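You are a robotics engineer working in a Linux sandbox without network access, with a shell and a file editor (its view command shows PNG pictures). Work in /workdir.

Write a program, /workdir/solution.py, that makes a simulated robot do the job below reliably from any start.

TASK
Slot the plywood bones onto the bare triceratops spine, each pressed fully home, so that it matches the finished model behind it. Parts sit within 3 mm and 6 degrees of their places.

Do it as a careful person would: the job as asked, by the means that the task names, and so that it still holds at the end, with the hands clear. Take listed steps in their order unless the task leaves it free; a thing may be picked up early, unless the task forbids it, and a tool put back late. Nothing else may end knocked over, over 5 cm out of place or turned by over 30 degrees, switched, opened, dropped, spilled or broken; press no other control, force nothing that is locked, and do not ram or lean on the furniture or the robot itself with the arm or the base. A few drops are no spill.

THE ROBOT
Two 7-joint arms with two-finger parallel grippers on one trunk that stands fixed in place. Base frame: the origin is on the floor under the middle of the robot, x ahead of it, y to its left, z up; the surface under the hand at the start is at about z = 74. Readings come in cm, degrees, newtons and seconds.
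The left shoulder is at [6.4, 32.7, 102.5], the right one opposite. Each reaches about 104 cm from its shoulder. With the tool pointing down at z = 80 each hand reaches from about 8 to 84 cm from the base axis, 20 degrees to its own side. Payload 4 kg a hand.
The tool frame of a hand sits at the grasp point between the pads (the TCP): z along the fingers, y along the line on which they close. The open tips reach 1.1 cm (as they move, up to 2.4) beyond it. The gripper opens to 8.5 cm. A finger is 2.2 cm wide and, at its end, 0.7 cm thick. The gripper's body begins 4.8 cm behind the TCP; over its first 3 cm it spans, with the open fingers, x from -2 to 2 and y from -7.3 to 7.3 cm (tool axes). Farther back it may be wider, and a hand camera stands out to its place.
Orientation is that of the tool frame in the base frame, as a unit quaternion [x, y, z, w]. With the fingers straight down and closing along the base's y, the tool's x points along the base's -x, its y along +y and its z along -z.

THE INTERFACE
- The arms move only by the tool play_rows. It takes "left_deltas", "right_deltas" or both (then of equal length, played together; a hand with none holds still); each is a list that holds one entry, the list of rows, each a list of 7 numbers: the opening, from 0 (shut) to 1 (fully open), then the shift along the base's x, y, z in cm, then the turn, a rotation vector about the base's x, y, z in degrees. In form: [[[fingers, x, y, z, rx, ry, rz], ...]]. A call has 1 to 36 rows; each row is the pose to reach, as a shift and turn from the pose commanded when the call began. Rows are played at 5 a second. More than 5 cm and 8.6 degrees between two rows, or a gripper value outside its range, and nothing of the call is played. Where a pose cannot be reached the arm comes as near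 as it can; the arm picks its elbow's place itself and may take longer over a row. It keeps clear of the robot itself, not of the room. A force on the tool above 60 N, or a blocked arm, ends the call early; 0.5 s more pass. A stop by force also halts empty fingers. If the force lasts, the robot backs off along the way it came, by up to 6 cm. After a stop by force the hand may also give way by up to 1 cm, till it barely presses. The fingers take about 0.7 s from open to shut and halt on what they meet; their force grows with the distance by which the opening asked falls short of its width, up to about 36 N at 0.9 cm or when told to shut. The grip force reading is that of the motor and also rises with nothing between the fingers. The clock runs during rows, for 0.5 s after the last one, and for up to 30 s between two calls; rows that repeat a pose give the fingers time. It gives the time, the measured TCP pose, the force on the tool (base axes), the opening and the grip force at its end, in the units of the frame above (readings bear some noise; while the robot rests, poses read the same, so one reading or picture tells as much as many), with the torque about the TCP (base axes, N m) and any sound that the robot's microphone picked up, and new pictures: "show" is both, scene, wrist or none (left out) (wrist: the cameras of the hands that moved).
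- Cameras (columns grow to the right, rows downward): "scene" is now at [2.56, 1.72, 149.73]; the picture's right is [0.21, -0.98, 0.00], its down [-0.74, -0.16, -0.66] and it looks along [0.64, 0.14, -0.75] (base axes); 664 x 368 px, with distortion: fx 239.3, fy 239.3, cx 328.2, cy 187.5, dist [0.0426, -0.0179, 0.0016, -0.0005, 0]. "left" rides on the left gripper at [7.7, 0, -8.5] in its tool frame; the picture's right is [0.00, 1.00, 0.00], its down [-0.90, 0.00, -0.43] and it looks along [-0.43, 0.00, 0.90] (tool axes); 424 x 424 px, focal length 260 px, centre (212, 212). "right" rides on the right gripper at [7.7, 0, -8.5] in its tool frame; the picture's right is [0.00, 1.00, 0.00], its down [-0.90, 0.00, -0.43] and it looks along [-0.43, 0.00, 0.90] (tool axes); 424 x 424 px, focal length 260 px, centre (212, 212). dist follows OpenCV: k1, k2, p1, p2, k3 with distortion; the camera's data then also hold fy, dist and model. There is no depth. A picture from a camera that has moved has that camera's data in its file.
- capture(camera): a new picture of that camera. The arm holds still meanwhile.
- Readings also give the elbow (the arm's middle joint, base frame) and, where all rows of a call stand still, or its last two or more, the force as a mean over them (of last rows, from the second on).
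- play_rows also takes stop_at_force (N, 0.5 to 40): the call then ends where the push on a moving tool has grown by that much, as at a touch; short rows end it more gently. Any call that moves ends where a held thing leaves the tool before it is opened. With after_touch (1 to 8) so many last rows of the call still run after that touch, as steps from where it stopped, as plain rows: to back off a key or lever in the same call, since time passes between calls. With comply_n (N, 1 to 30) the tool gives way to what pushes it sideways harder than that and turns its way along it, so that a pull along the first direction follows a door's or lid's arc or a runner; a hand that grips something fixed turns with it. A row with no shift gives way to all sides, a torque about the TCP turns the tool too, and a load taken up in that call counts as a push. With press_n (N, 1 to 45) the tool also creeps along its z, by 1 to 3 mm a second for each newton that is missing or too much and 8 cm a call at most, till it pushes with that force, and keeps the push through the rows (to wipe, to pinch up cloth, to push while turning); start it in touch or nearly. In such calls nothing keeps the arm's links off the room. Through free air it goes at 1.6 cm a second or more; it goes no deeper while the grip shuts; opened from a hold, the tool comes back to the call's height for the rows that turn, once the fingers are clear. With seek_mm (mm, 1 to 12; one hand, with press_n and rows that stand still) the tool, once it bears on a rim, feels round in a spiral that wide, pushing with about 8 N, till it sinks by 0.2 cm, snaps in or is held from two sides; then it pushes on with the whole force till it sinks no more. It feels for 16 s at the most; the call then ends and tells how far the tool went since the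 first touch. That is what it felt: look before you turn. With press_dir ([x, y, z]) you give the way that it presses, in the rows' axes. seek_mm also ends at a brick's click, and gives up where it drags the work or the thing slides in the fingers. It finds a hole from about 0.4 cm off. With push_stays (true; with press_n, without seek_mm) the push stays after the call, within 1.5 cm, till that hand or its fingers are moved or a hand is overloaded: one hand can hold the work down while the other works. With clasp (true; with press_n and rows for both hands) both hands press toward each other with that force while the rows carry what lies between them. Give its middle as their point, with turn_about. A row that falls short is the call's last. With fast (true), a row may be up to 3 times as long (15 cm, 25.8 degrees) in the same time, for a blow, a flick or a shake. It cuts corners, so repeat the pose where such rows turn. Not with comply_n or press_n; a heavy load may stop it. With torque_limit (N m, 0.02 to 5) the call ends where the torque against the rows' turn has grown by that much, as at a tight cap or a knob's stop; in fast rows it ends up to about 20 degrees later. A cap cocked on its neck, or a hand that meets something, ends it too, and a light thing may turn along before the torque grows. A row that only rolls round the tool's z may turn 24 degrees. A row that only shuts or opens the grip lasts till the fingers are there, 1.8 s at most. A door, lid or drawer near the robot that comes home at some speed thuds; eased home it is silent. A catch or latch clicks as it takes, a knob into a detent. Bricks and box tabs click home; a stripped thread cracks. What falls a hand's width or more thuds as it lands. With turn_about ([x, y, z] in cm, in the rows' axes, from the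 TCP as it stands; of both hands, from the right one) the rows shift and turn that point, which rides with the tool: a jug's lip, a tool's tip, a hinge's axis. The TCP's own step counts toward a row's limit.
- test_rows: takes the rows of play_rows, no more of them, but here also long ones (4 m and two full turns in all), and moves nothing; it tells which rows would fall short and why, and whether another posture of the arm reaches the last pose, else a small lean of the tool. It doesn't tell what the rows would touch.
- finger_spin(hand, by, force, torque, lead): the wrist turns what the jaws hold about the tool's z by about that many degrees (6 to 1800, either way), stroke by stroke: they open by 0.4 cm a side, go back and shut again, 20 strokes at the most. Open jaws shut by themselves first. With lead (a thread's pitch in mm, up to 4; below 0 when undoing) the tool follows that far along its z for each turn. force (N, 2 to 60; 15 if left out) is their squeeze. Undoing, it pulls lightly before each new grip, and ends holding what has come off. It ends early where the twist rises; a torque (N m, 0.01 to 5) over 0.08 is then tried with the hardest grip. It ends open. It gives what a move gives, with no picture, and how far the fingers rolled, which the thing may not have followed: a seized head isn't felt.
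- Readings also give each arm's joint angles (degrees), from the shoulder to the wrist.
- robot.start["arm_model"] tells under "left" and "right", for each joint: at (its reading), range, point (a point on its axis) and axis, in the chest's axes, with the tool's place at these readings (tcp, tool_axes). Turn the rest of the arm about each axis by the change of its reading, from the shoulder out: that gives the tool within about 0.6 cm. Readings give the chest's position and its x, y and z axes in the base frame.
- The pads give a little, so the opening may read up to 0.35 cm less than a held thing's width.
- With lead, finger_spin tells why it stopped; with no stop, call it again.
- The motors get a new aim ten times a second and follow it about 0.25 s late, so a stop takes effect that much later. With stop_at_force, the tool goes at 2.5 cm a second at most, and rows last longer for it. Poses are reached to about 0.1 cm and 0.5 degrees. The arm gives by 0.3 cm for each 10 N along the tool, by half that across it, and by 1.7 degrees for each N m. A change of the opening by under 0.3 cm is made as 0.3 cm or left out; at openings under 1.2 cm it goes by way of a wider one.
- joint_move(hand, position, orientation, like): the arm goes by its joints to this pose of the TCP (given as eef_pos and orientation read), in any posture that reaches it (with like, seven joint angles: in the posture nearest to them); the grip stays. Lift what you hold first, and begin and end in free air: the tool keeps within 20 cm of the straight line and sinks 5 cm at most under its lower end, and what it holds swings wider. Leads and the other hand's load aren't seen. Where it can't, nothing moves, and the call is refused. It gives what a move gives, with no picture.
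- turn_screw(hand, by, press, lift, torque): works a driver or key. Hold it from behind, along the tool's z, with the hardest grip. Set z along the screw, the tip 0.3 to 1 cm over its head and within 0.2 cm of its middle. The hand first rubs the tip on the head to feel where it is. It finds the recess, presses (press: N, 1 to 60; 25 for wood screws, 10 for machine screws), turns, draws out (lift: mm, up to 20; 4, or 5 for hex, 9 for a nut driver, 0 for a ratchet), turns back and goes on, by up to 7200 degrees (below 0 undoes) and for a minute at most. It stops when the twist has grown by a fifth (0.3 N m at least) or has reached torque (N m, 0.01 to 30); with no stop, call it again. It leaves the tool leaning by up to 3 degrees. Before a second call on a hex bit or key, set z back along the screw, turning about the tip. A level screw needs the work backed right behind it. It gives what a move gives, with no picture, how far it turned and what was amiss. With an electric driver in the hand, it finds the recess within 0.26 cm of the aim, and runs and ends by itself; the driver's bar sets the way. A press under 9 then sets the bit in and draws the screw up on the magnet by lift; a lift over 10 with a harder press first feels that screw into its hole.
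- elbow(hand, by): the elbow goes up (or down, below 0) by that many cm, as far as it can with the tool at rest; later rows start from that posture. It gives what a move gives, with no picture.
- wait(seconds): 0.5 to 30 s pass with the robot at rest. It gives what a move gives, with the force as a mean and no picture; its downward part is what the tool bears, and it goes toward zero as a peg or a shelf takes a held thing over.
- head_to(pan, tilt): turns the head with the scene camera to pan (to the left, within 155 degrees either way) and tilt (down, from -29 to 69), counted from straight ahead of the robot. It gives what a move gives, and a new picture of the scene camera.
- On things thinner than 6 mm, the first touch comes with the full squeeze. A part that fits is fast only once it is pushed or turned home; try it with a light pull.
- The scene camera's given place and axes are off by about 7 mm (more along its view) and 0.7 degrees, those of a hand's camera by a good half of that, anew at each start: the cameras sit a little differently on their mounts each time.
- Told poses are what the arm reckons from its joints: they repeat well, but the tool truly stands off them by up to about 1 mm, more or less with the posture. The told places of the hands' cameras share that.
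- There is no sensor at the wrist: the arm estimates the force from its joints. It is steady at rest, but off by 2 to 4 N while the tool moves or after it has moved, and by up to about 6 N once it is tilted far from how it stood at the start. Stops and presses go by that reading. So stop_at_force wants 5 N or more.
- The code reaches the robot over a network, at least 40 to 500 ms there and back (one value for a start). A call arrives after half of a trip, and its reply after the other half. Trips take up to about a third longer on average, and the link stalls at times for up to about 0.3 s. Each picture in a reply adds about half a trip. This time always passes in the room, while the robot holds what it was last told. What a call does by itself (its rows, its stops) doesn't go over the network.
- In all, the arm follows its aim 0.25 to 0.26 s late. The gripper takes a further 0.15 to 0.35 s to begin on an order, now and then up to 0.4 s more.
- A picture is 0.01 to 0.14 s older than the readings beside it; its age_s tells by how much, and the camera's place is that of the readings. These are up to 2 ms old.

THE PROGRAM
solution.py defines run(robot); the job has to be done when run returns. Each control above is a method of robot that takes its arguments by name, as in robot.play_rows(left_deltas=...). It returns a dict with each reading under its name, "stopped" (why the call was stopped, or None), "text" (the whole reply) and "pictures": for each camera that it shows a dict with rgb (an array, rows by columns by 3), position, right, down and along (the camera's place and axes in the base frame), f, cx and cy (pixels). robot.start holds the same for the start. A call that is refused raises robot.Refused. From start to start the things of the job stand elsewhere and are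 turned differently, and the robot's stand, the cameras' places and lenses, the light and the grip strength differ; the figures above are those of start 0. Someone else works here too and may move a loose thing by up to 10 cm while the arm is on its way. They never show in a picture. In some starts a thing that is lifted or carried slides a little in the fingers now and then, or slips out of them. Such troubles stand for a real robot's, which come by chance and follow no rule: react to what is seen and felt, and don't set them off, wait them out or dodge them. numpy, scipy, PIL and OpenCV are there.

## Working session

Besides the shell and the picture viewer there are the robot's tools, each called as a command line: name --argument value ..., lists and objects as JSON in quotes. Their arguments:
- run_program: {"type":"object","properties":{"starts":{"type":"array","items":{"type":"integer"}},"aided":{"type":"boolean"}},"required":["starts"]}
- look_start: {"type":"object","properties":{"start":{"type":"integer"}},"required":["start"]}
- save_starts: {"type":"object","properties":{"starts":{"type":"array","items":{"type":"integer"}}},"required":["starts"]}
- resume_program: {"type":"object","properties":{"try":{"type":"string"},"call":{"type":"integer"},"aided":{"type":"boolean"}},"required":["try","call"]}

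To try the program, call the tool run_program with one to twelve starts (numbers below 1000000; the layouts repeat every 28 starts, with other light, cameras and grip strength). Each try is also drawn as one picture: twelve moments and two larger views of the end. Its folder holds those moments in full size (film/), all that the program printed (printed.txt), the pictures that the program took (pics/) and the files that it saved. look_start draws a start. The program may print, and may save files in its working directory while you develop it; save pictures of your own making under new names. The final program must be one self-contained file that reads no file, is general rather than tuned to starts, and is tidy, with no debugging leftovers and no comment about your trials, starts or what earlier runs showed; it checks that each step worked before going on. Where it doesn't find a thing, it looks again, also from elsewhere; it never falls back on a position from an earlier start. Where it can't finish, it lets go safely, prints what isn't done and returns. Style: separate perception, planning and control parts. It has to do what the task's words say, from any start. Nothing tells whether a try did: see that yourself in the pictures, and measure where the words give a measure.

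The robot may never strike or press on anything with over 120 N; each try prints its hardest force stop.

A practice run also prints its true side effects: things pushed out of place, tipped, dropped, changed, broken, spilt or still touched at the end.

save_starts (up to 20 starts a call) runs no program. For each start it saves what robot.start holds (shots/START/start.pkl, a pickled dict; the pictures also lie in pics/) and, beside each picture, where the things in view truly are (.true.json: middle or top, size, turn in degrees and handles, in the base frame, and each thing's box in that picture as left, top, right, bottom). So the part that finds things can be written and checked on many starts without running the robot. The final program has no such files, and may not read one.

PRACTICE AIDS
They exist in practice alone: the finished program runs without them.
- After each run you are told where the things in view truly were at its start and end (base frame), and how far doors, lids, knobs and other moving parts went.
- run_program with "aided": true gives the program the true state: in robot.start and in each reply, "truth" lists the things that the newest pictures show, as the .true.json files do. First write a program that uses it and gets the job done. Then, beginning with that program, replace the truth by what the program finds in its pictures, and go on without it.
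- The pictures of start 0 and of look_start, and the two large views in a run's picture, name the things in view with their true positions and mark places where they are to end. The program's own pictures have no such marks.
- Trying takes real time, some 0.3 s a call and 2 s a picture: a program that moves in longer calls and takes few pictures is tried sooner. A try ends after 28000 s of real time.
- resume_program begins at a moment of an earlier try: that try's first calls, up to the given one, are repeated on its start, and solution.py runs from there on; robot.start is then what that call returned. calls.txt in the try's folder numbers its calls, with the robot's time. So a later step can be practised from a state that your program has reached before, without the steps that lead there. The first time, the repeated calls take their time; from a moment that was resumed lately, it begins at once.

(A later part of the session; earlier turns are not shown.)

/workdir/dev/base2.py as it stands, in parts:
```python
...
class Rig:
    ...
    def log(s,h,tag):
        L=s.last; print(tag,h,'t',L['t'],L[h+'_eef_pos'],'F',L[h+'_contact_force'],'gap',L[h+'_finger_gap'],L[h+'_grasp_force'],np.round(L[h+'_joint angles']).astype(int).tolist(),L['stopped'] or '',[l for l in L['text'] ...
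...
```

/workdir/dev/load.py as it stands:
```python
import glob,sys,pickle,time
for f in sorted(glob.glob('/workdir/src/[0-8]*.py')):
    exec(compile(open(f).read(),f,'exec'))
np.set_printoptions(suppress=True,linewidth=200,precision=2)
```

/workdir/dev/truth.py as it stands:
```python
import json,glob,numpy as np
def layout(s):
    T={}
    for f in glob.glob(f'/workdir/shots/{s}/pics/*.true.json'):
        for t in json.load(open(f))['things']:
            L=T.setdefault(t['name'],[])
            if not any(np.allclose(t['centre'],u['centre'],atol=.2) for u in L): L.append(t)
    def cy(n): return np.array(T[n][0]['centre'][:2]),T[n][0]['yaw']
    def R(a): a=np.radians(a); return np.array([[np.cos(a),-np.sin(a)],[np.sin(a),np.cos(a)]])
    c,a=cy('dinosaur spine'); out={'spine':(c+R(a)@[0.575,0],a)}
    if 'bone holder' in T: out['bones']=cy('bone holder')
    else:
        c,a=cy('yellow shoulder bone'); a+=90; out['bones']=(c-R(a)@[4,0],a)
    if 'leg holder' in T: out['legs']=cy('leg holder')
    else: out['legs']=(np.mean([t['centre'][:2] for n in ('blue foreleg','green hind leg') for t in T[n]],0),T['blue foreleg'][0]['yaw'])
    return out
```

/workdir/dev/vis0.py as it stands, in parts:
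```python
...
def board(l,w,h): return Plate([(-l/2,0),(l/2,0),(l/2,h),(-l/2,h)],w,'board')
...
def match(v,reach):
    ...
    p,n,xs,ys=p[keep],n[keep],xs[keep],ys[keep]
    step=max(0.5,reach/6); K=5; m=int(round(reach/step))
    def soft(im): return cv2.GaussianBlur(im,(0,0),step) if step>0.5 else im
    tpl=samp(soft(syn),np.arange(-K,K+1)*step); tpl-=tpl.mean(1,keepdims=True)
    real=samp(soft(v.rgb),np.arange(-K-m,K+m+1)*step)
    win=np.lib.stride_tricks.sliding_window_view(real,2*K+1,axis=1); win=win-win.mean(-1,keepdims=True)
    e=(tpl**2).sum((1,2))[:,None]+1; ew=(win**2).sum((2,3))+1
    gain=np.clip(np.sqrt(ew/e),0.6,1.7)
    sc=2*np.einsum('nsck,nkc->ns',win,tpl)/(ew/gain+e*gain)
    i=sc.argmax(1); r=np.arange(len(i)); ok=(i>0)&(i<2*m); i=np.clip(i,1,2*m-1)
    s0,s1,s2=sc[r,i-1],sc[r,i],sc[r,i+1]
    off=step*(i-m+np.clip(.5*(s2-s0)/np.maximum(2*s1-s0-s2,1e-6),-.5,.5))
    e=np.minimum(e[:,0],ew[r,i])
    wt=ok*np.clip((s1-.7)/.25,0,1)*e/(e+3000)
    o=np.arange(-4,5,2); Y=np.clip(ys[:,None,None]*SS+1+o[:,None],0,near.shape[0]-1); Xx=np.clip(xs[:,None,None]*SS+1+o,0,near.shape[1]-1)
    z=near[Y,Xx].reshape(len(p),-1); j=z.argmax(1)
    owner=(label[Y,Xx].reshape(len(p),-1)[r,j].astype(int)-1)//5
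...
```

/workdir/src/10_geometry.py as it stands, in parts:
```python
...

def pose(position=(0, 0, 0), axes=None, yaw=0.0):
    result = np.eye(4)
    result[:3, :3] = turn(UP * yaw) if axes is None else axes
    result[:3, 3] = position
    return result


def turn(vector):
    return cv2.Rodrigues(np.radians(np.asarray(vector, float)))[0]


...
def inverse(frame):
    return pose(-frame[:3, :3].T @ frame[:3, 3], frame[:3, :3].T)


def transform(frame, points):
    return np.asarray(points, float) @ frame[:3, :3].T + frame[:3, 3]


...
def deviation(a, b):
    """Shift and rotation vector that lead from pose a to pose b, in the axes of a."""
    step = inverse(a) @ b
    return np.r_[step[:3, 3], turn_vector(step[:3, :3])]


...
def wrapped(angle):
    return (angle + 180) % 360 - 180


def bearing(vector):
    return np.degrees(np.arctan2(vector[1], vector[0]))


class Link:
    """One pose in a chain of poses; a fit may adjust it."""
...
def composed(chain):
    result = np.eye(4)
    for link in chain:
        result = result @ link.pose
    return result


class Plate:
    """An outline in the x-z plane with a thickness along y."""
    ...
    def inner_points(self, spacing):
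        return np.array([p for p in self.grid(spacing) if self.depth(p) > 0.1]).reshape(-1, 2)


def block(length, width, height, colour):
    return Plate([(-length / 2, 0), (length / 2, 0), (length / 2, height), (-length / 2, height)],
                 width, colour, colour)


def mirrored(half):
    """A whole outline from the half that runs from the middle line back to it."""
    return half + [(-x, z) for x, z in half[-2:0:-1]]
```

View /workdir/v/o.png

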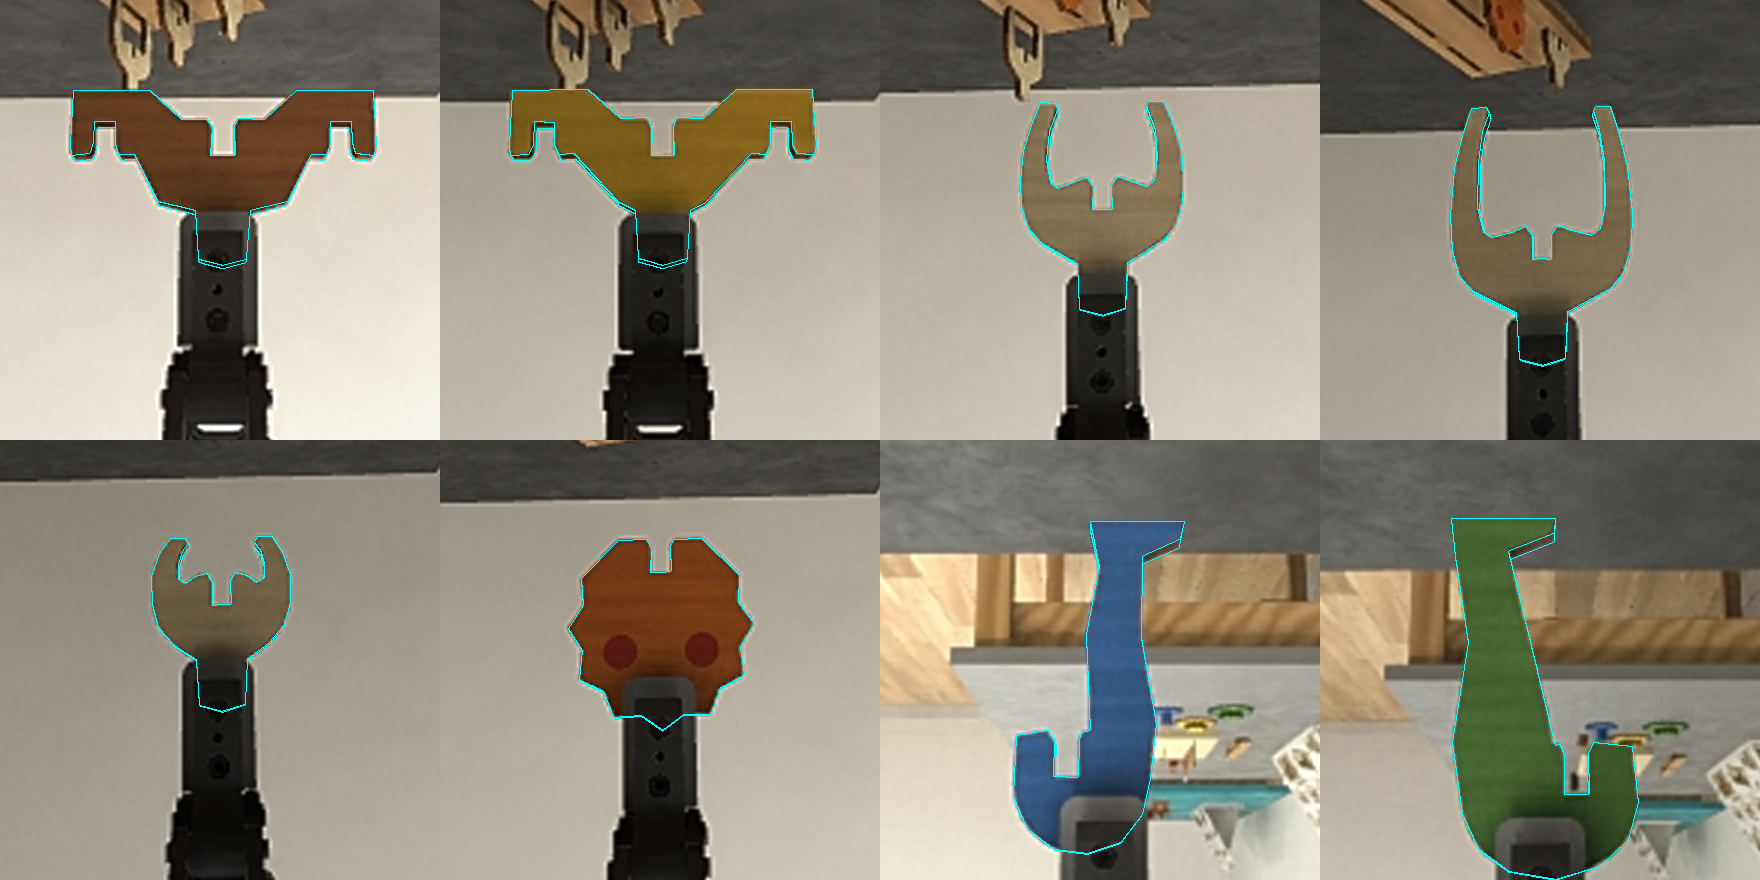

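```bash
cd /workdir/src
cat > 20_kit.py <<'EOF'
# ======================================================================================
# The kit: shapes of its pieces, how they stand in their holders and how they join
# ======================================================================================

TABLE_HEIGHT = 74.0
PLINTH_HEIGHT = 9.0
PLY = 0.6
HOLDER_FLOOR = 0.7
HOLDER_DEPTH = 1.1
JOINT_OVERLAP = 2.3


def bone(slot_top, flank, colour):
    """A symmetric bone: the slot at its middle, one flank, and the tab on top."""
    slot = [(0, slot_top + 0.05), (0.33, slot_top + 0.05), (0.33, slot_top - 0.77), (0.48, slot_top - 1.03)]
    tab = [(0.78, slot_top + 1.72), (0.69, slot_top + 3.12), (0, slot_top + 3.31)]
    return Plate(mirrored(slot + flank + tab), PLY, colour)


GIRDLE = [(1.24, 0.93), (2.21, 0.02), (4.5, 0.02), (4.5, 2.0), (3.95, 2.0), (3.83, 1.7), (3.83, 0.99),
          (3.18, 0.99), (3.18, 1.72), (3.05, 2.0), (2.6, 2.0)]
SHAPES = {
    "hip bone": bone(2.0, GIRDLE + [(1.89, 3.43)], "brown"),
    "shoulder bone": bone(2.0, GIRDLE + [(1.26, 3.45)], "yellow"),
    "short rib": bone(2.2, [(0.85, 1.29), (1.16, 1.53), (1.41, 1.36), (1.45, 0.89), (1.32, 0.44), (1.1, 0.18),
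                            (1.21, 0), (1.67, 0), (2.02, 0.5), (2.26, 1.26), (2.23, 2.2), (2.01, 2.91),
                            (1.51, 3.46)], "pale"),
    "middle rib": bone(3.6, [(0.88, 2.72), (1.46, 2.93), (1.72, 2.72), (1.86, 1.97), (1.8, 0.99), (1.52, 0.16),
                             (1.62, 0), (2.08, 0), (2.35, 0.7), (2.62, 1.65), (2.66, 2.7), (2.6, 3.5),
                             (2.36, 4.22), (1.93, 4.67)], "pale"),
    "long rib": bone(5.2, [(0.99, 4.36), (1.62, 4.53), (1.94, 4.31), (2.12, 3.5), (2.15, 1.99), (2.02, 0.87),
                           (1.81, 0.18), (1.92, 0), (2.38, 0), (2.64, 0.9), (2.89, 2.18), (2.97, 3.77),
                           (2.89, 4.93), (2.61, 5.76), (2.19, 6.22)], "pale"),
    "frill": Plate(mirrored([(0, 1.15), (0.33, 1.15), (0.33, 0.27), (0.46, 0), (1.38, 0), (2.58, 1.28), (2.49, 2.18),
                             (2.98, 2.9), (2.5, 3.61), (2.59, 4.5), (1.82, 4.87), (1.51, 5.66), (0.67, 5.61),
                             (0, 6.08)]), PLY, "orange"),
    "foreleg": Plate([(-2.25, 6.09), (-1.43, 5.96), (-1.27, 6.23), (-1.27, 7.2), (-0.61, 7.2), (-0.61, 6.22),
                      (-0.5, 6.0), (-0.29, 5.97), (-0.43, 3.31), (-0.06, 1.32), (-0.34, 0), (2.27, 0), (2.16, 0.51),
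                      (1.1, 1.01), (1.04, 3.38), (1.44, 5.76), (1.25, 7.24), (1.03, 8.18), (0.5, 8.87),
                      (-0.36, 9.15), (-1.22, 9.04), (-1.91, 8.53), (-2.29, 7.71)], PLY, "blue"),
    "hind leg": Plate([(2.35, 6.41), (2.45, 7.88), (2.17, 8.83), (1.44, 9.48), (0.32, 9.82), (-0.88, 9.6),
                       (-1.65, 9.05), (-2.08, 8.13), (-2.34, 6.26), (-1.95, 3.53), (-2.35, 1.04), (-2.49, -0.05),
                       (0.39, -0.05), (0.36, 0.35), (-0.91, 0.86), (-0.3, 3.62), (0.33, 6.36), (0.44, 6.36),
                       (0.55, 6.62), (0.55, 7.67), (1.22, 7.67), (1.22, 6.6), (1.35, 6.32)], PLY, "green"),
}
RIBS = ("short rib", "middle rib", "long rib")

# Where (x, z) each piece meets the floor of the slot that takes it, and those floors.
SLOT_ENDS = {"hip bone": (0, 2.0), "shoulder bone": (0, 2.0), "short rib": (0, 2.2), "middle rib": (0, 3.6),
             "long rib": (0, 5.2), "frill": (0, 1.1), "foreleg": (-0.94, 7.17), "hind leg": (0.89, 7.64)}
SPINE_SLOTS = [(-7.0, 11.48), (-4.2, 11.57), (-1.4, 11.56), (1.4, 11.27), (4.2, 10.98), (7.6, 10.19)]
LEG_SLOT = (3.5, 1.05)
CARRIERS = {"hind leg": ("hip bone", 0), "foreleg": ("shoulder bone", 4)}


def spine_outline():
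    back = np.array([(-16.3, 7.96), (-12.6, 10.32), (-10.53, 11.59), (-9.09, 12.3), (-7.5, 12.58), (-5.51, 12.72),
                     (-2.75, 12.79), (0, 12.66), (2.76, 12.33), (5.93, 11.75), (8.1, 11.34)])
    corners = [tuple(p) for p in back if min(abs(p[0] - x) for x, _ in SPINE_SLOTS) > 0.55]
    for (x, floor), side in itertools.product(SPINE_SLOTS, (-1, 1)):
        top = np.interp(x + side * 0.48, *back.T)
        corners += [(x + side * 0.48, top), (x + side * 0.321, top - 0.27), (x + side * 0.32, floor - 0.02)]
    head = [(9.63, 11.48), (10.31, 11.88), (13.05, 13.56), (13.17, 13.47), (11.02, 10.96), (12.63, 9.97),
            (13.85, 11.1), (13.74, 9.35), (14.94, 8.15), (14.83, 6.94), (13.89, 7.65), (12.35, 7.65), (13.91, 6.98),
            (13.42, 6.45), (10.19, 6.95), (9.05, 8.3), (8.23, 8.83)]
    belly = [(5.36, 9.47), (2.67, 9.92), (-0.08, 10.26), (-2.57, 10.39), (-5.59, 10.29), (-8.07, 10.08),
             (-10.16, 9.64), (-12.58, 8.71), (-16.27, 7.52)]
    return sorted(corners) + head + belly


POST = block(0.44, 0.44, 7.4, "brown")
STAND = [(block(30, 14, 2.6, "wood"), (-0.5, 0, 0)), (Plate(spine_outline(), PLY, "pale"), (0, 0, 0)),
         (POST, (-5.6, 0, 2.6)), (POST, (2.8, 0, 2.6))]
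BOARDS = {"bone holder": [(block(19, 11.6, 1.8, "wood"), (0, 0, 0))],
          "leg holder": [(block(16, 7.8, 1.8, "wood"), (0, 0, 0))],
          "spine": STAND, "finished model": STAND}
STOCK = {"bone holder": [("hip bone", 4.0, 4.4), ("shoulder bone", 4.0, 0), ("frill", 4.5, -4.4),
                         ("long rib", -5.5, 4.4), ("middle rib", -4.8, 0), ("short rib", -4.8, -4.4)],
         "leg holder": [("hind leg", 4, 2.5), ("hind leg", -4, 2.5), ("foreleg", 4, -2.5), ("foreleg", -4, -2.5)]}


def slot_end(kind):
    x, z = SLOT_ENDS[kind]
    return np.array([x, 0, z], float)


def seat_on_spine(kind, slot):
    """The pose, in the spine's frame, of a bone that is home in that slot."""
    x, floor = SPINE_SLOTS[slot]
    return pose((x, 0, floor), yaw=90) @ pose(-slot_end(kind))


def seat_of_leg(kind, side):
    """The pose, in the spine's frame, of a leg that is home on that side."""
    carrier = seat_on_spine(*CARRIERS[kind])
    return pose(transform(carrier, (side * LEG_SLOT[0], 0, LEG_SLOT[1])) - slot_end(kind))


def seats(ribs):
    """Every piece's kind and seat, in an order in which they can be put on."""
    bones = [("hip bone", 0), ("shoulder bone", 4), *zip(ribs, (1, 2, 3))]
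    return ([(kind, seat_on_spine(kind, slot)) for kind, slot in bones]
            + [(kind, seat_of_leg(kind, side)) for kind in CARRIERS for side in (1, -1)]
            + [("frill", seat_on_spine("frill", 5))])


def equivalents(kind, frame):
    """The poses in which a piece looks the same as at this one."""
    return [frame] if kind in CARRIERS else [frame, frame @ pose(yaw=180)]


class Body:
    """A plate that hangs on a chain of links."""

    def __init__(self, plate, chain):
        self.plate, self.chain = plate, chain

    @property
    def pose(self):
        return composed(self.chain)


class Piece(Body):
    """A bone or leg. Its last link is its pose in whatever carries it."""

    def __init__(self, kind, carrier, frame):
        super().__init__(SHAPES[kind], [])
        self.kind, self.link, self.carrier = kind, Link(), None
        self.put(carrier, frame)

    def put(self, carrier, frame):
        self.carrier, self.link.pose = carrier, np.array(frame)
        self.chain = [carrier.link, self.link]

    def pass_to(self, carrier):
        self.put(carrier, inverse(carrier.link.pose) @ self.pose)


class Board:
    """A holder, a stand or the table, with what is fixed to it."""

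    def __init__(self, name, height=TABLE_HEIGHT):
        self.name, self.height, self.link, self.found = name, height, Link(), False
        self.fixed = [Body(plate, [self.link, Link(pose(at))]) for plate, at in BOARDS.get(name, [])]

    def level(self):
        now = self.link.pose
        self.link.pose = pose((now[0, 3], now[1, 3], self.height), yaw=bearing(now[:, 0]))


class World:
    """What the robot believes to be where."""

    def __init__(self):
        self.table = Board("table")
        self.holders = [Board(name) for name in STOCK]
        self.spine = Board("spine")
        self.model = Board("finished model", TABLE_HEIGHT + PLINTH_HEIGHT)
        self.boards = [*self.holders, self.spine, self.model]
        self.pieces = [Piece(kind, holder, pose((x, y, HOLDER_FLOOR)))
                       for holder in self.holders for kind, x, y in STOCK[holder.name]]
        self.dress_model(RIBS)

    def dress_model(self, ribs):
        self.model.fixed[len(STAND):] = [Piece(kind, self.model, seat) for kind, seat in seats(ribs)]

    def on(self, carrier):
        return [piece for piece in self.pieces if piece.carrier is carrier]

    def group(self, board):
        return board.fixed + self.on(board)

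    def bodies(self):
        fixed = [body for board in self.boards if board.found for body in board.fixed]
        return fixed + [piece for piece in self.pieces if piece.carrier.found]
EOF
cat > 25_hand.py <<'EOF'
# ======================================================================================
# The hand's shape
# ======================================================================================

FULL_GAP = 8.5
CAMERA_PLACE = np.array([7.68, 0, -8.45])
CAMERA_AXES = turn((0, -25.5, 0)) @ turn((0, 0, 90))
CAMERA = pose(CAMERA_PLACE, CAMERA_AXES)


def tip_reach(gap):
    """How far the fingertips stand out beyond the TCP."""
    return np.sqrt(5.715 ** 2 - (gap / 2 - 0.49) ** 2) - 3.27


class HandShape:
    """The gripper at some opening, as prisms along the tool's x."""

    def __init__(self, gap):
        pad, tip = gap / 2, tip_reach(gap)
        knuckle = np.interp(gap, (0, FULL_GAP), (6.1, 6.9)), np.interp(gap, (0, FULL_GAP), (-6.3, -8.9))

        def box(y0, y1, z0, z1):
            return [(y0, z0), (y1, z0), (y1, z1), (y0, z1)]

        finger = [(1.1, box(pad, pad + 0.7, tip - 3.8, tip)),
                  (1.0, box(pad + 0.1, pad + 1.3, tip - 4.4, tip - 0.6)),
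                  (1.4, [(pad + 0.1, tip - 5.2), (pad + 3.1, tip - 5.8), (pad + 2.9, tip - 4.5), (pad + 0.1, tip - 3.8)]),
                  (1.4, [(pad + 1.5, tip - 5.6), (knuckle[0] - 1.2, knuckle[1] - 1.2), knuckle, (pad + 3.0, tip - 4.6)]),
                  (1.9, [(0.6, -8.0), (2.0, -8.0), (pad + 1.5, tip - 5.3), (pad + 0.1, tip - 5.3)])]
        prisms = [(-w, w, [(side * y, z) for y, z in corners][::side]) for w, corners in finger for side in (1, -1)]
        prisms += [(-2.0, 2.0, box(-knuckle[0], knuckle[0], -9.5, knuckle[1])), (-2.0, 2.0, box(-3, 3, -9, -6.3))]
        self.seen_by_own_camera = len(prisms)
        prisms += [(-3.8, 3.8, box(-4.3, 4.3, -14, -7.8)), (-4.6, 4.6, box(-4.6, 4.6, -31, -14)),
                   (-5.4, 10.2, box(-2.3, 2.3, -12.2, -7.4)), (0, 8.2, box(-5, 5, -17.5, -12.5))]
        self.corners = np.array([[(x, y, z) for x in (x0, x1) for y, z in profile] for x0, x1, profile in prisms])
        profiles = self.corners[:, :4]
        sides = np.cross(np.roll(profiles, -1, 1) - profiles, (1, 0, 0))
        ends = np.broadcast_to([(-1.0, 0, 0), (1.0, 0, 0)], (len(prisms), 2, 3))
        self.normals = np.concatenate([sides / np.linalg.norm(sides, axis=2, keepdims=True), ends], 1)
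        self.offsets = (self.normals * self.corners[:, [0, 1, 2, 3, 0, 4]]).sum(2)

    def clearance(self, tool, points):
        """The least distance from the hand at this pose to the points."""
        local = transform(inverse(tool), points)
        local = local[(local[:, 2] < 6) & (np.abs(local[:, 1]) < 11) & (np.abs(local[:, 0] - 2.5) < 11)]
        if not len(local):
            return 3.0
        beyond = (local @ self.normals.reshape(-1, 3).T).reshape(len(local), -1, 6) - self.offsets
        return min(beyond.max(2).min(), 3.0)

    def lowest(self, tool):
        return transform(tool, self.corners)[..., 2].min()
EOF
cat > 30_perception.py <<'EOF'
# ======================================================================================
# Perception: draw the kit as it is believed to stand and compare that with pictures
# ======================================================================================

FINE = 3
FACES = 5
TOP_FACE, FLAT_FACE = 2, 4
WIDE_STEPS = (12, 9, 6, 4, 3, 2, 2)
NARROW_STEPS = (4, 3, 2, 2)
# Each colour as (log red/green, log blue/green), counted from the colour of the table.
TINTS = {"grey": (0, 0), "wood": (0.23, -0.35), "rim": (0.35, -0.45), "brown": (0.4, -0.45), "pale": (0.04, -0.19),
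         "yellow": (0.22, -1.0), "orange": (0.5, -0.72), "green": (-0.38, -0.6), "blue": (-0.52, 0.44)}


def camera_pose(picture):
    axes = np.array([picture["right"], picture["down"], picture["along"]]).T
    return pose(picture["position"], Rotation.from_matrix(axes).as_matrix())


class View:
    """A picture, the camera that took it, and a mask of the pixels that count."""

    def __init__(self, picture, mount):
        self.focal = float(picture["f"])
        self.centre = np.array([picture["cx"], picture["cy"]]) - 0.5
        rgb = np.asarray(picture["rgb"])
        if picture.get("dist") is not None:
            lens = np.array([[self.focal, 0, self.centre[0]], [0, picture.get("fy", self.focal), self.centre[1]],
                             [0, 0, 1]])
            plain = lens.copy()
            plain[1, 1] = self.focal
            rgb = cv2.undistort(rgb, lens, np.asarray(picture["dist"], float), None, plain)
        self.rgb = rgb.astype(np.float32)
        self.place = Link(camera_pose(picture))
        self.chain = [self.place, mount]
        self.mask = np.zeros(rgb.shape[:2], np.uint8)
        self.mask[4:-4, 4:-4] = 1
        self.maps = {}

    @property
    def pose(self):
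        return composed(self.chain)

    def project(self, points):
        seen = transform(inverse(self.pose), points)
        return seen[..., :2] / np.maximum(seen[..., 2:], 1e-3) * self.focal + self.centre

    def sample(self, image, points):
        at = self.project(points).clip(-1e4, 1e4).astype(np.float32)
        return cv2.remap(image, at[..., 0], at[..., 1], cv2.INTER_LINEAR)

    def hide(self, solids, margin):
        """Masks convex solids, each given by its corners."""
        covered = np.zeros_like(self.mask)
        for corners in solids:
            if transform(inverse(self.pose), corners)[:, 2].min() > 0.5:
                cv2.fillConvexPoly(covered, cv2.convexHull(self.project(corners).astype(np.int32)), 1)
        self.mask[cv2.dilate(covered, np.ones((2 * margin + 1,) * 2, np.uint8)) > 0] = 0

    def likeness(self, colour):
        """How much each pixel looks like that colour: 1 or -1, and 0 where masked."""
        if not self.maps:
            logs = np.log(cv2.GaussianBlur(self.rgb, (0, 0), 0.8) + 3)
            tint = logs[..., [0, 2]] - logs[..., [1]]
            area = np.stack(np.broadcast_arrays(np.arange(38.0, 88)[:, None], np.arange(-50.0, 50), TABLE_HEIGHT), -1)
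            table = self.sample(np.dstack([tint, logs[..., 1], self.mask.astype(np.float32)]), area).reshape(-1, 4)
            table = table[table[:, 3] > 0.99]
            if len(table) < 30:
                table = np.dstack([tint, logs[..., 1]]).reshape(-1, 3)
            warmth = table[:, 0] - table[:, 1]
            usual = np.median(table[warmth <= np.quantile(warmth, 0.5)], 0)
            self.maps = {"tint": tint - usual[:2], "light": logs[..., 1] - usual[2]}
        if colour not in self.maps:
            aim, tint = np.array(TINTS[colour], np.float32), self.maps["tint"]
            strength = np.clip(tint @ aim / max(aim @ aim, 1e-6), 0.65, 1.4)
            miss = np.linalg.norm(tint - strength[..., None] * aim, axis=2) / (0.09 + 0.09 * np.linalg.norm(aim))
            alike = 1 / (1 + miss ** 4)
            if colour == "pale":
                alike *= np.clip(self.maps["light"] / 0.2 + 0.5, 0, 1)
            self.maps[colour] = ((2 * alike - 1) * self.mask).astype(np.float32)
        return self.maps[colour]


def render(view, bodies):
    """Which face of which body shows at each fine pixel (0 for none), and 1 / its depth."""
    size = np.array(view.rgb.shape[1::-1]) * FINE
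    nearness, labels = np.zeros(size[::-1], np.float32), np.zeros(size[::-1], np.uint8)
    focal, centre, to_camera = view.focal * FINE, (view.centre + 0.5) * FINE - 0.5, inverse(view.pose)
    for index, body in enumerate(bodies):
        plate, frame = body.plate, to_camera @ body.pose
        points = transform(frame, plate.points)
        if points[:, 2].min() < 1:
            continue
        pixels = points[:, :2] / points[:, 2:] * focal + centre
        low = np.maximum(np.floor(pixels.min(0)), 0).astype(int)
        high = np.minimum(np.ceil(pixels.max(0)) + 1, size).astype(int)
        if (high <= low).any():
            continue
        count, normals = len(plate.quads), plate.normals @ frame[:3, :3].T
        offsets = (normals * points[plate.anchors]).sum(1)
        faces = np.full((high - low)[::-1], count + 2, np.uint8)
        corners = np.round((pixels - low) * 16).astype(np.int32)
        for face in np.argsort(-np.linalg.norm(points[plate.quads].mean(1), axis=1)):
            if offsets[face] < 0:
                cv2.fillConvexPoly(faces, corners[plate.quads[face]], int(face), 8, 4)
        for side in (0, 1):
            if offsets[count + side] < 0:
                cv2.fillPoly(faces, [corners[side * count:(side + 1) * count]], count + side, 8, 4)

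        def per_face(values, dtype=np.float32):
            return cv2.LUT(faces, np.resize(np.append(values, 0), 256).astype(dtype))

        planes, near = normals / np.minimum(offsets, -1e-3)[:, None], 1 / points[:, 2]
        x, y = (((np.arange(low[i], high[i]) - centre[i]) / focal).astype(np.float32) for i in (0, 1))
        here = np.clip(per_face(planes[:, 0]) * x + per_face(planes[:, 1]) * y[:, None] + per_face(planes[:, 2]),
                       per_face(np.r_[near[plate.quads].min(1), [near.min()] * 2]),
                       per_face(np.r_[near[plate.quads].max(1), [near.max()] * 2]))
        kinds = np.r_[np.arange(count) * (plate.colour == "wood"), FLAT_FACE, FLAT_FACE]
        window = np.s_[low[1]:high[1], low[0]:high[0]]
        in_front = here > nearness[window]
        np.copyto(nearness[window], here, where=in_front)
        np.copyto(labels[window], per_face(kinds + 1 + FACES * index, np.uint8), where=in_front)
    return labels, nearness


def paint(view, bodies, labels, span):
    """The rendered faces in the colours that the picture has there.

    While the poses are rough, narrow faces take their colour from the boards' tops instead.
    """
    height, width = view.mask.shape
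    painted = np.zeros_like(view.rgb)
    tops = [FACES * index + 1 + TOP_FACE for index, body in enumerate(bodies) if body.plate.colour == "wood"]
    on_top = np.isin(labels[1::FINE, 1::FINE], tops) & (view.mask > 0)
    wood = np.median(view.rgb[on_top], 0) if on_top.sum() > 50 else np.array([200.0, 150.0, 90.0])
    for label in np.flatnonzero(np.bincount(labels[::FINE, ::FINE].ravel())):
        area = cv2.compare(labels, int(label), cv2.CMP_EQ)
        x, y, w, h = cv2.boundingRect(area)
        x0, y0 = max(x // FINE - 3, 0), max(y // FINE - 3, 0)
        x1, y1 = min((x + w) // FINE + 4, width), min((y + h) // FINE + 4, height)
        cover = cv2.resize(area[y0 * FINE:y1 * FINE, x0 * FINE:x1 * FINE], (x1 - x0, y1 - y0),
                           interpolation=cv2.INTER_AREA)
        cover = cv2.GaussianBlur(cover.astype(np.float32) / 255, (0, 0), 0.7)[..., None]
        window = np.s_[y0:y1, x0:x1]
        is_board = label and bodies[(label - 1) // FACES].plate.colour == "wood"
        if span > 20 and is_board and label not in tops:
            colour = wood * 0.75
        elif span > 20 and not is_board and label % FACES:
            colour = wood * (0.6, 0.48, 0.45)
        else:
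            weight = cover ** 8 * view.mask[window][..., None] + 1e-9
            weighted = view.rgb[window] * weight
            mean = weighted.sum((0, 1)) / weight.sum()
            colour = (cv2.blur(weighted, (span, span)) + 0.02 * mean) / (cv2.blur(weight, (span, span)) + 0.02)[..., None]
        painted[window] += cover * colour
    return painted


class Edges:
    """Points on the edges of one body, and where one view shows each along its normal."""

    def __init__(self, view, body, points, normals, aims, weights):
        self.view, self.body, self.normals, self.aims, self.weights = view, body, normals, aims, weights
        self.points = transform(inverse(body.pose), points)

    def misses(self):
        return (self.view.project(transform(self.body.pose, self.points)) * self.normals).sum(1) - self.aims

    def agreement(self):
        return self.weights * np.exp(-(self.misses() / 0.9) ** 2)

    def gradients(self, columns):
        """How the misses change with the links that have a place among the columns."""
        points, camera = transform(self.body.pose, self.points), self.view.pose
        seen = transform(inverse(camera), points)
        slope = np.c_[self.normals, -(self.normals * seen[:, :2] / seen[:, 2:]).sum(1)] * self.view.focal / seen[:, 2:]
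        slope = slope @ camera[:3, :3].T
        result = np.zeros((len(points), len(columns), 6))
        for sign, chain in ((1, self.body.chain), (-1, self.view.chain)):
            for depth, link in enumerate(chain):
                if link in columns:
                    frame = composed(chain[:depth + 1])
                    twist = np.radians(np.cross(points - frame[:3, 3], slope))
                    result[:, columns[link]] += sign * np.c_[slope @ frame[:3, :3], twist @ frame[:3, :3]]
        return result.reshape(len(points), -1)


def match(view, bodies, reach):
    """Looks for each drawn edge in the picture, up to that many pixels to either side."""
    labels, nearness = render(view, bodies)
    drawn = paint(view, bodies, labels, 6 * reach + 1)
    coarse, square = labels[1::FINE, 1::FINE], np.ones((3, 3), np.uint8)
    gx, gy = (cv2.Sobel(drawn, cv2.CV_32F, *order) / 8 for order in ((1, 0), (0, 1)))
    xx, xy, yy = (gx * gx).sum(2), (gx * gy).sum(2), (gy * gy).sum(2)
    steepness = np.sqrt(xx + yy)
    ys, xs = np.nonzero((cv2.dilate(coarse, square) != cv2.erode(coarse, square)) & (view.mask > 0) & (steepness > 3))
    if len(xs) < 10:
        return []
    angle = 0.5 * np.arctan2(2 * xy[ys, xs], (xx - yy)[ys, xs])
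    pixels, normals = np.c_[xs, ys], np.c_[np.cos(angle), np.sin(angle)]

    def across(image, offsets):
        at = (pixels[:, None] + normals[:, None] * np.asarray(offsets)[:, None]).astype(np.float32)
        return cv2.remap(image, at[..., 0], at[..., 1], cv2.INTER_LINEAR, borderMode=cv2.BORDER_REPLICATE)

    before, at_edge, after = across(steepness, (-1, 0, 1)).T
    crest = (at_edge >= before) & (at_edge > after)
    if not crest.any():
        return []
    pixels, normals = pixels[crest], normals[crest]
    stride, half = max(0.5, reach / 6), 5
    steps = round(reach / stride)
    soft = [cv2.GaussianBlur(image, (0, 0), stride) if stride > 0.5 else image for image in (drawn, view.rgb)]
    wanted = across(soft[0], np.arange(-half, half + 1) * stride)
    wanted -= wanted.mean(1, keepdims=True)
    seen = across(soft[1], np.arange(-half - steps, half + steps + 1) * stride)
    seen = np.lib.stride_tricks.sliding_window_view(seen, 2 * half + 1, axis=1)
    seen = seen - seen.mean(-1, keepdims=True)
    wanted_power, seen_power = (wanted ** 2).sum((1, 2))[:, None] + 1, (seen ** 2).sum((2, 3)) + 1
    gain = np.clip(np.sqrt(seen_power / wanted_power), 0.6, 1.7)
    scores = 2 * np.einsum("nsck,nkc->ns", seen, wanted) / (seen_power / gain + wanted_power * gain)
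    rows, best = np.arange(len(scores)), scores.argmax(1)
    within = (best > 0) & (best < 2 * steps)
    best = best.clip(1, 2 * steps - 1)
    left, peak, right = (scores[rows, best + i] for i in (-1, 0, 1))
    shifts = stride * (best - steps + np.clip(0.5 * (right - left) / np.maximum(2 * peak - left - right, 1e-6), -0.5, 0.5))
    power = np.minimum(wanted_power[:, 0], seen_power[rows, best])
    weights = within * np.clip((peak - 0.7) / 0.25, 0, 1) * power / (power + 2000)

    around = np.array(list(itertools.product(range(-4, 5, 2), repeat=2)))
    fine = (pixels[:, None] * FINE + 1 + around).clip(0, np.array(labels.shape[::-1]) - 1)
    nearest = fine[rows, nearness[fine[..., 1], fine[..., 0]].argmax(1)]
    owners = (labels[nearest[:, 1], nearest[:, 0]].astype(int) - 1) // FACES
    depths = 1 / np.maximum(nearness[nearest[:, 1], nearest[:, 0]], 1e-3)
    points = transform(view.pose, np.c_[(pixels - view.centre) / view.focal, np.ones(len(rows))] * depths[:, None])
    aims = (pixels * normals).sum(1) + shifts
    return [Edges(view, body, *(values[owners == index] for values in (points, normals, aims, weights)))
            for index, body in enumerate(bodies) if (owners == index).any()]


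def fit(scenes, freedom, reaches):
    """Adjusts links so that the bodies of each (view, bodies) lie on their edges in the picture.

    freedom gives for each link how far it may be off: three shifts and three turns.
    """
    columns = {link: index for index, link in enumerate(freedom)}
    before = [link.pose.copy() for link in freedom]
    firmness = 1 / np.concatenate([np.maximum(spread, 1e-3) for spread in freedom.values()]) ** 2
    found = []
    for reach in reaches:
        found = [edges for view, bodies in scenes for edges in match(view, bodies, reach)]
        for _ in range(4):
            normal = np.diag(firmness)
            pull = np.concatenate([deviation(old, link.pose) for old, link in zip(before, freedom)]) * firmness
            for edges in found:
                misses, gradients = edges.misses(), edges.gradients(columns)
                weights = 0.1 * edges.weights / (1 + (misses / (0.25 * reach)) ** 2) ** 2
                normal += gradients.T @ (gradients * weights[:, None])
                pull += gradients.T @ (weights * misses)
            for link, step in zip(freedom, -np.linalg.solve(normal, pull).reshape(-1, 6)):
                link.pose = link.pose @ pose(step[:3], turn(step[3:]))
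    return found


def support(found, bodies, view=None):
    """The share of these bodies' edges that the pictures bear out."""
    values = [edges.agreement() for edges in found if edges.body in bodies and view in (None, edges.view)]
    return sum(value.sum() for value in values) / (sum(len(value) for value in values) + 15)


def colour_samples(bodies, frame):
    """Points that should show a certain colour, as (point in that frame, colour, weight)."""
    groups = {"wood": [], "surround": [], "ply": []}
    for body in bodies:
        plate, to_frame = body.plate, inverse(frame) @ body.pose
        if plate.colour == "wood":
            length, width, height = plate.high
            for x, y in itertools.product(np.linspace(0.7 - length, length - 0.7, 9), np.linspace(0.7 - width, width - 0.7, 5)):
                groups["wood"].append((transform(to_frame, (x, y, height)), "wood"))
            for share, side in itertools.product(np.linspace(-1, 1, 9), (-1, 1)):
                for x, y in ((share * length, side * (width + 1.8)), (side * (length + 1.8), share * width)):
                    groups["surround"].append((transform(to_frame, (x, y, height / 2)), "grey"))
        elif plate is not POST:
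            groups["ply"] += [(transform(to_frame, (x, 0, z)), plate.colour) for x, z in plate.inner_points(1.1)]
    groups = [group for group in groups.values() if group]
    return [(point, colour, 1 / len(group) / len(groups)) for group in groups for point, colour in group]


def search(view, samples, height, low, high, step, count=1):
    """The level poses within an area that best explain the colours, as (score, pose)."""
    pad = int(max(np.linalg.norm(point[:2]) for point, _, _ in samples) / step) + 2
    xs, ys = (np.arange(-pad, (high[i] - low[i]) / step + pad + 1) * step + low[i] for i in (0, 1))
    shape = len(xs) - 2 * pad, len(ys) - 2 * pad
    keys = [(round(point[2] / step) * step, colour) for point, colour, _ in samples]
    layers = {(z, colour): view.sample(view.likeness(colour), np.stack(np.broadcast_arrays(xs[:, None], ys, height + z), -1))
              for z, colour in set(keys)}
    points, yaws = np.array([point for point, _, _ in samples]), np.arange(0, 360, 5)
    scores = np.zeros((len(yaws), *shape), np.float32)
    for score, yaw in zip(scores, yaws):
        cells = np.round(transform(pose(yaw=yaw), points)[:, :2] / step).astype(int) + pad
        for (i, j), key, (_, _, weight) in zip(cells, keys, samples):
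            score += weight * layers[key][i:i + shape[0], j:j + shape[1]]
    results, apart = [], int(3 / step)
    for _ in range(count):
        k, i, j = np.unravel_index(scores.argmax(), scores.shape)
        results.append((float(scores[k, i, j]), pose((xs[i + pad], ys[j + pad], height), yaw=yaws[k])))
        scores[np.abs(wrapped(yaws - yaws[k])) < 40, max(i - apart, 0):i + apart + 1, max(j - apart, 0):j + apart + 1] = -1
    return results


def colour_score(view, bodies, all_bodies):
    """How well the visible flat faces of these bodies show their colours, from -1 to 1."""
    labels = render(view, all_bodies)[0][1::FINE, 1::FINE]
    total, area = 0.0, 10
    for body in bodies:
        face = (labels == FACES * all_bodies.index(body) + 1 + FLAT_FACE) & (view.mask > 0)
        total, area = total + view.likeness(body.plate.colour)[face].sum(), area + face.sum()
    return total / area
EOF
cd /workdir; cat >> dev/load.py <<'EOF'
def overlay(v,bodies):
    label,_=render(v,bodies)
    im=cv2.resize(v.rgb.astype(np.uint8)[:,:,::-1],None,fx=FINE,fy=FINE,interpolation=cv2.INTER_CUBIC)
    e=(label!=np.roll(label,1,0))|(label!=np.roll(label,1,1))
    im[e]=(255,255,0)
    m=cv2.resize(v.mask,None,fx=FINE,fy=FINE,interpolation=cv2.INTER_NEAREST)
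    im[(m!=np.roll(m,1,0))|(m!=np.roll(m,1,1))]=(0,0,255)
    return im
def montage(ims,nc,path='v/o.png',scale=1):
    ims=[cv2.resize(i,None,fx=scale,fy=scale,interpolation=cv2.INTER_AREA) for i in ims]
    H=max(i.shape[0] for i in ims);W=max(i.shape[1] for i in ims)
    ims=[np.pad(i,((0,H-i.shape[0]),(0,W-i.shape[1]),(0,0))) for i in ims]
    while len(ims)%nc: ims.append(np.zeros_like(ims[0]))
    cv2.imwrite(path,np.vstack([np.hstack(ims[i:i+nc]) for i in range(0,len(ims),nc)]))
def eef(L,h): return pose(L[h+'_eef_pos'],Rotation.from_quat(L[h+'_orientation']).as_matrix())
EOF
cat > dev/t5.py <<'EOF'
exec(open('dev/load.py').read())
from truth import layout
print(CAMERA_AXES.T)
D=[]
for s in range(28):
    st=pickle.load(open(f'shots/{s}/start.pkl','rb'))
    D.append(np.r_[deviation(eef(st,'left')@CAMERA,camera_pose(st['pictures']['left'])),deviation(eef(st,'right')@CAMERA,camera_pose(st['pictures']['right'])),st['pictures']['left']['f'],st['pictures']['right']['f'],st['chest position']])
print(np.mean(D,0).round(3),np.std(D,0).round(3),sep='\n')
ims=[]
for r,tags in (('006',['long rib hover','long rib face','long rib after']),('007',['gripper a','gripper b','gripper d'])):
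    S={s['tag']:s for s in pickle.load(open(f'runs/{r}_start12/shots.pkl','rb'))}
    for t in tags:
        s=S[t]; v=View(s['pic'],Link())
        for h in HANDS:
            sh=HandShape(s['last'][h+'_finger_gap']); c=transform(eef(s['last'],h),sh.corners)
            v.hide(c[:sh.seen_by_own_camera] if h==s['hand'] else c,0)
        ims.append(overlay(v,[]))
montage(ims,3,scale=.5)
for s in range(28):
    st=pickle.load(open(f'shots/{s}/start.pkl','rb')); L=layout(s); v=View(st['pictures']['scene'],Link()); w=World(); t=time.time(); out=[]
    for b,n in zip(w.boards,('bones','legs','spine',None)):
        res=search(v,colour_samples(w.group(b),b.link.pose),b.height,(35,-60),(115 if n is None else 90,60),1.,3)
        sc,T=res[0]
        if n: out.append(f"{sc:.2f}/{res[1][0]:.2f} e{np.linalg.norm(T[:2,3]-L[n][0]):4.1f} {wrapped(bearing(T[:,0])-L[n][1]):4.0f} |")
        else: out.append(f"{sc:.2f}/{res[1][0]:.2f} {T[:2,3]-L['spine'][0]} {bearing(T[:,0]):.0f}")
    print(s,*out,round(time.time()-t,1))
EOF
python3 dev/t5.py
```

```text
[[ 0.    1.    0.  ]
 [-0.9   0.   -0.43]
 [-0.43  0.    0.9 ]]
[  0.02   0.01  -0.02   0.03  -0.01  -0.01   0.01  -0.02   0.02   0.03  -0.    -0.01 260.5  260.5    0.     0.   102.48]
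[0.06 0.06 0.04 0.06 0.05 0.06 0.07 0.05 0.05 0.06 0.06 0.07 0.   0.   0.01 0.01 0.01]
0 0.47/0.35 e 0.5    0 | 0.42/0.17 e 2.3   -6 | 0.29/0.27 e70.4  124 | 0.30/0.30 [-6.45 -1.24] 15 0.6
1 0.51/0.38 e 0.8   -3 | 0.21/0.15 e 0.2   -1 | 0.27/0.23 e 0.7    3 | 0.29/0.29 [-6.37  0.18] 180 0.6
2 0.48/0.34 e 2.8    0 | 0.39/0.15 e 3.4    3 | 0.41/0.32 e 1.1 -177 | 0.29/0.28 [-7.43  2.02] 180 0.6
3 0.51/0.42 e 0.5   -4 | 0.35/0.14 e 1.8    1 | 0.59/0.49 e 0.6   -1 | 0.27/0.26 [-6.45 -0.88] -60 0.6
4 0.60/0.39 e 0.5    0 | 0.35/0.17 e 0.5   -3 | 0.31/0.30 e 1.4   -2 | 0.33/0.30 [-7.16  1.18] 10 0.6
5 0.55/0.36 e 0.6   -1 | 0.39/0.15 e 1.1    5 | 0.57/0.55 e 0.5   -2 | 0.33/0.31 [-4.87 -3.52] 155 0.6
6 0.46/0.44 e39.0  -82 | 0.20/0.12 e 1.1   -4 | 0.64/0.56 e 0.9    0 | 0.25/0.25 [32.05 -0.14] -115 0.6
7 0.46/0.39 e 1.1    2 | 0.37/0.18 e 1.8    1 | 0.49/0.40 e 1.7    1 | 0.32/0.30 [-6.65  0.04] 40 0.6
8 0.50/0.37 e 0.8    0 | 0.37/0.16 e 2.1   -4 | 0.47/0.43 e 2.1   -1 | 0.33/0.32 [-3.16 -0.09] 20 0.6
9 0.57/0.41 e 0.9    4 | 0.12/0.08 e 0.9   -3 | 0.69/0.55 e 1.2   -1 | 0.27/0.25 [-8.86 -0.53] -90 0.6
10 0.44/0.42 e41.1 -137 | 0.17/0.17 e23.1    7 | 0.54/0.42 e 1.3    0 | 0.31/0.29 [-6.79  0.41] -135 0.6
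11 0.50/0.46 e 1.3    1 | 0.42/0.09 e 0.6    3 | 0.62/0.53 e 0.5    4 | 0.28/0.26 [-8.31 -0.36] -105 0.6
12 0.53/0.37 e 2.1    3 | 0.25/0.18 e 2.2    3 | 0.57/0.52 e 2.3    0 | 0.36/0.32 [-6.79  2.21] -135 0.6
13 0.48/0.48 e 1.1    0 | 0.42/0.08 e 1.1    1 | 0.53/0.51 e 2.2    3 | 0.27/0.23 [-7.17 -1.14] -105 0.6
14 0.53/0.44 e 2.0    5 | 0.43/0.12 e 2.5    2 | 0.49/0.46 e 1.6    1 | 0.25/0.24 [25.67  2.93] -110 0.6
15 0.56/0.42 e 1.0   -2 | 0.41/0.15 e 0.4    1 | 0.62/0.53 e 1.5    1 | 0.28/0.23 [34.26  2.16] -110 0.6
16 0.53/0.37 e 1.7    1 | 0.32/0.17 e 1.3   -3 | 0.40/0.37 e 2.1   -1 | 0.33/0.31 [-4.17 -0.03] 155 0.6
17 0.55/0.38 e 0.7    5 | 0.47/0.18 e 0.5    0 | 0.48/0.40 e 0.5    1 | 0.34/0.33 [-5.12  0.45] -25 0.6
18 0.55/0.42 e 1.6    3 | 0.44/0.17 e 1.3   -3 | 0.45/0.38 e 1.6   -0 | 0.33/0.31 [-5.68  1.44] -155 0.6
19 0.48/0.45 e 0.4   -2 | 0.39/0.15 e 1.8    1 | 0.51/0.49 e 1.3   -2 | 0.28/0.27 [-7.65  0.85] -125 0.6
20 0.52/0.45 e 1.6    1 | 0.38/0.10 e 1.6    3 | 0.61/0.49 e 1.4    2 | 0.28/0.25 [-9.18  0.16] -100 0.6
21 0.58/0.49 e 0.9    0 | 0.42/0.12 e 0.9   -6 | 0.61/0.52 e 0.5   -4 | 0.29/0.25 [32.49 -0.87] -110 0.6
22 0.55/0.39 e 1.1    0 | 0.44/0.17 e 1.1    4 | 0.54/0.48 e 1.0    3 | 0.35/0.32 [-6.59 -0.82] -125 0.6
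23 0.46/0.42 e44.7  -79 | 0.28/0.14 e 3.0    1 | 0.57/0.53 e 1.2   -2 | 0.30/0.28 [-9.18  1.63] 80 0.6
24 0.53/0.38 e 1.7    2 | 0.44/0.14 e 1.8   -6 | 0.49/0.44 e 1.7 -178 | 0.33/0.33 [-6.64 -1.65] 140 0.6
25 0.53/0.38 e 2.2    1 | 0.36/0.17 e 1.4    0 | 0.28/0.25 e 1.2 -179 | 0.29/0.25 [41.27  2.14] -110 0.6
26 0.56/0.37 e 1.0    3 | 0.25/0.16 e 2.5   -6 | 0.54/0.50 e 0.5  178 | 0.37/0.34 [-7.89 -0.44] -155 0.6
27 0.47/0.40 e 1.4    2 | 0.29/0.18 e 0.8    3 | 0.45/0.34 e 0.3    0 | 0.36/0.30 [-6.97  0.27] 35 0.6
```

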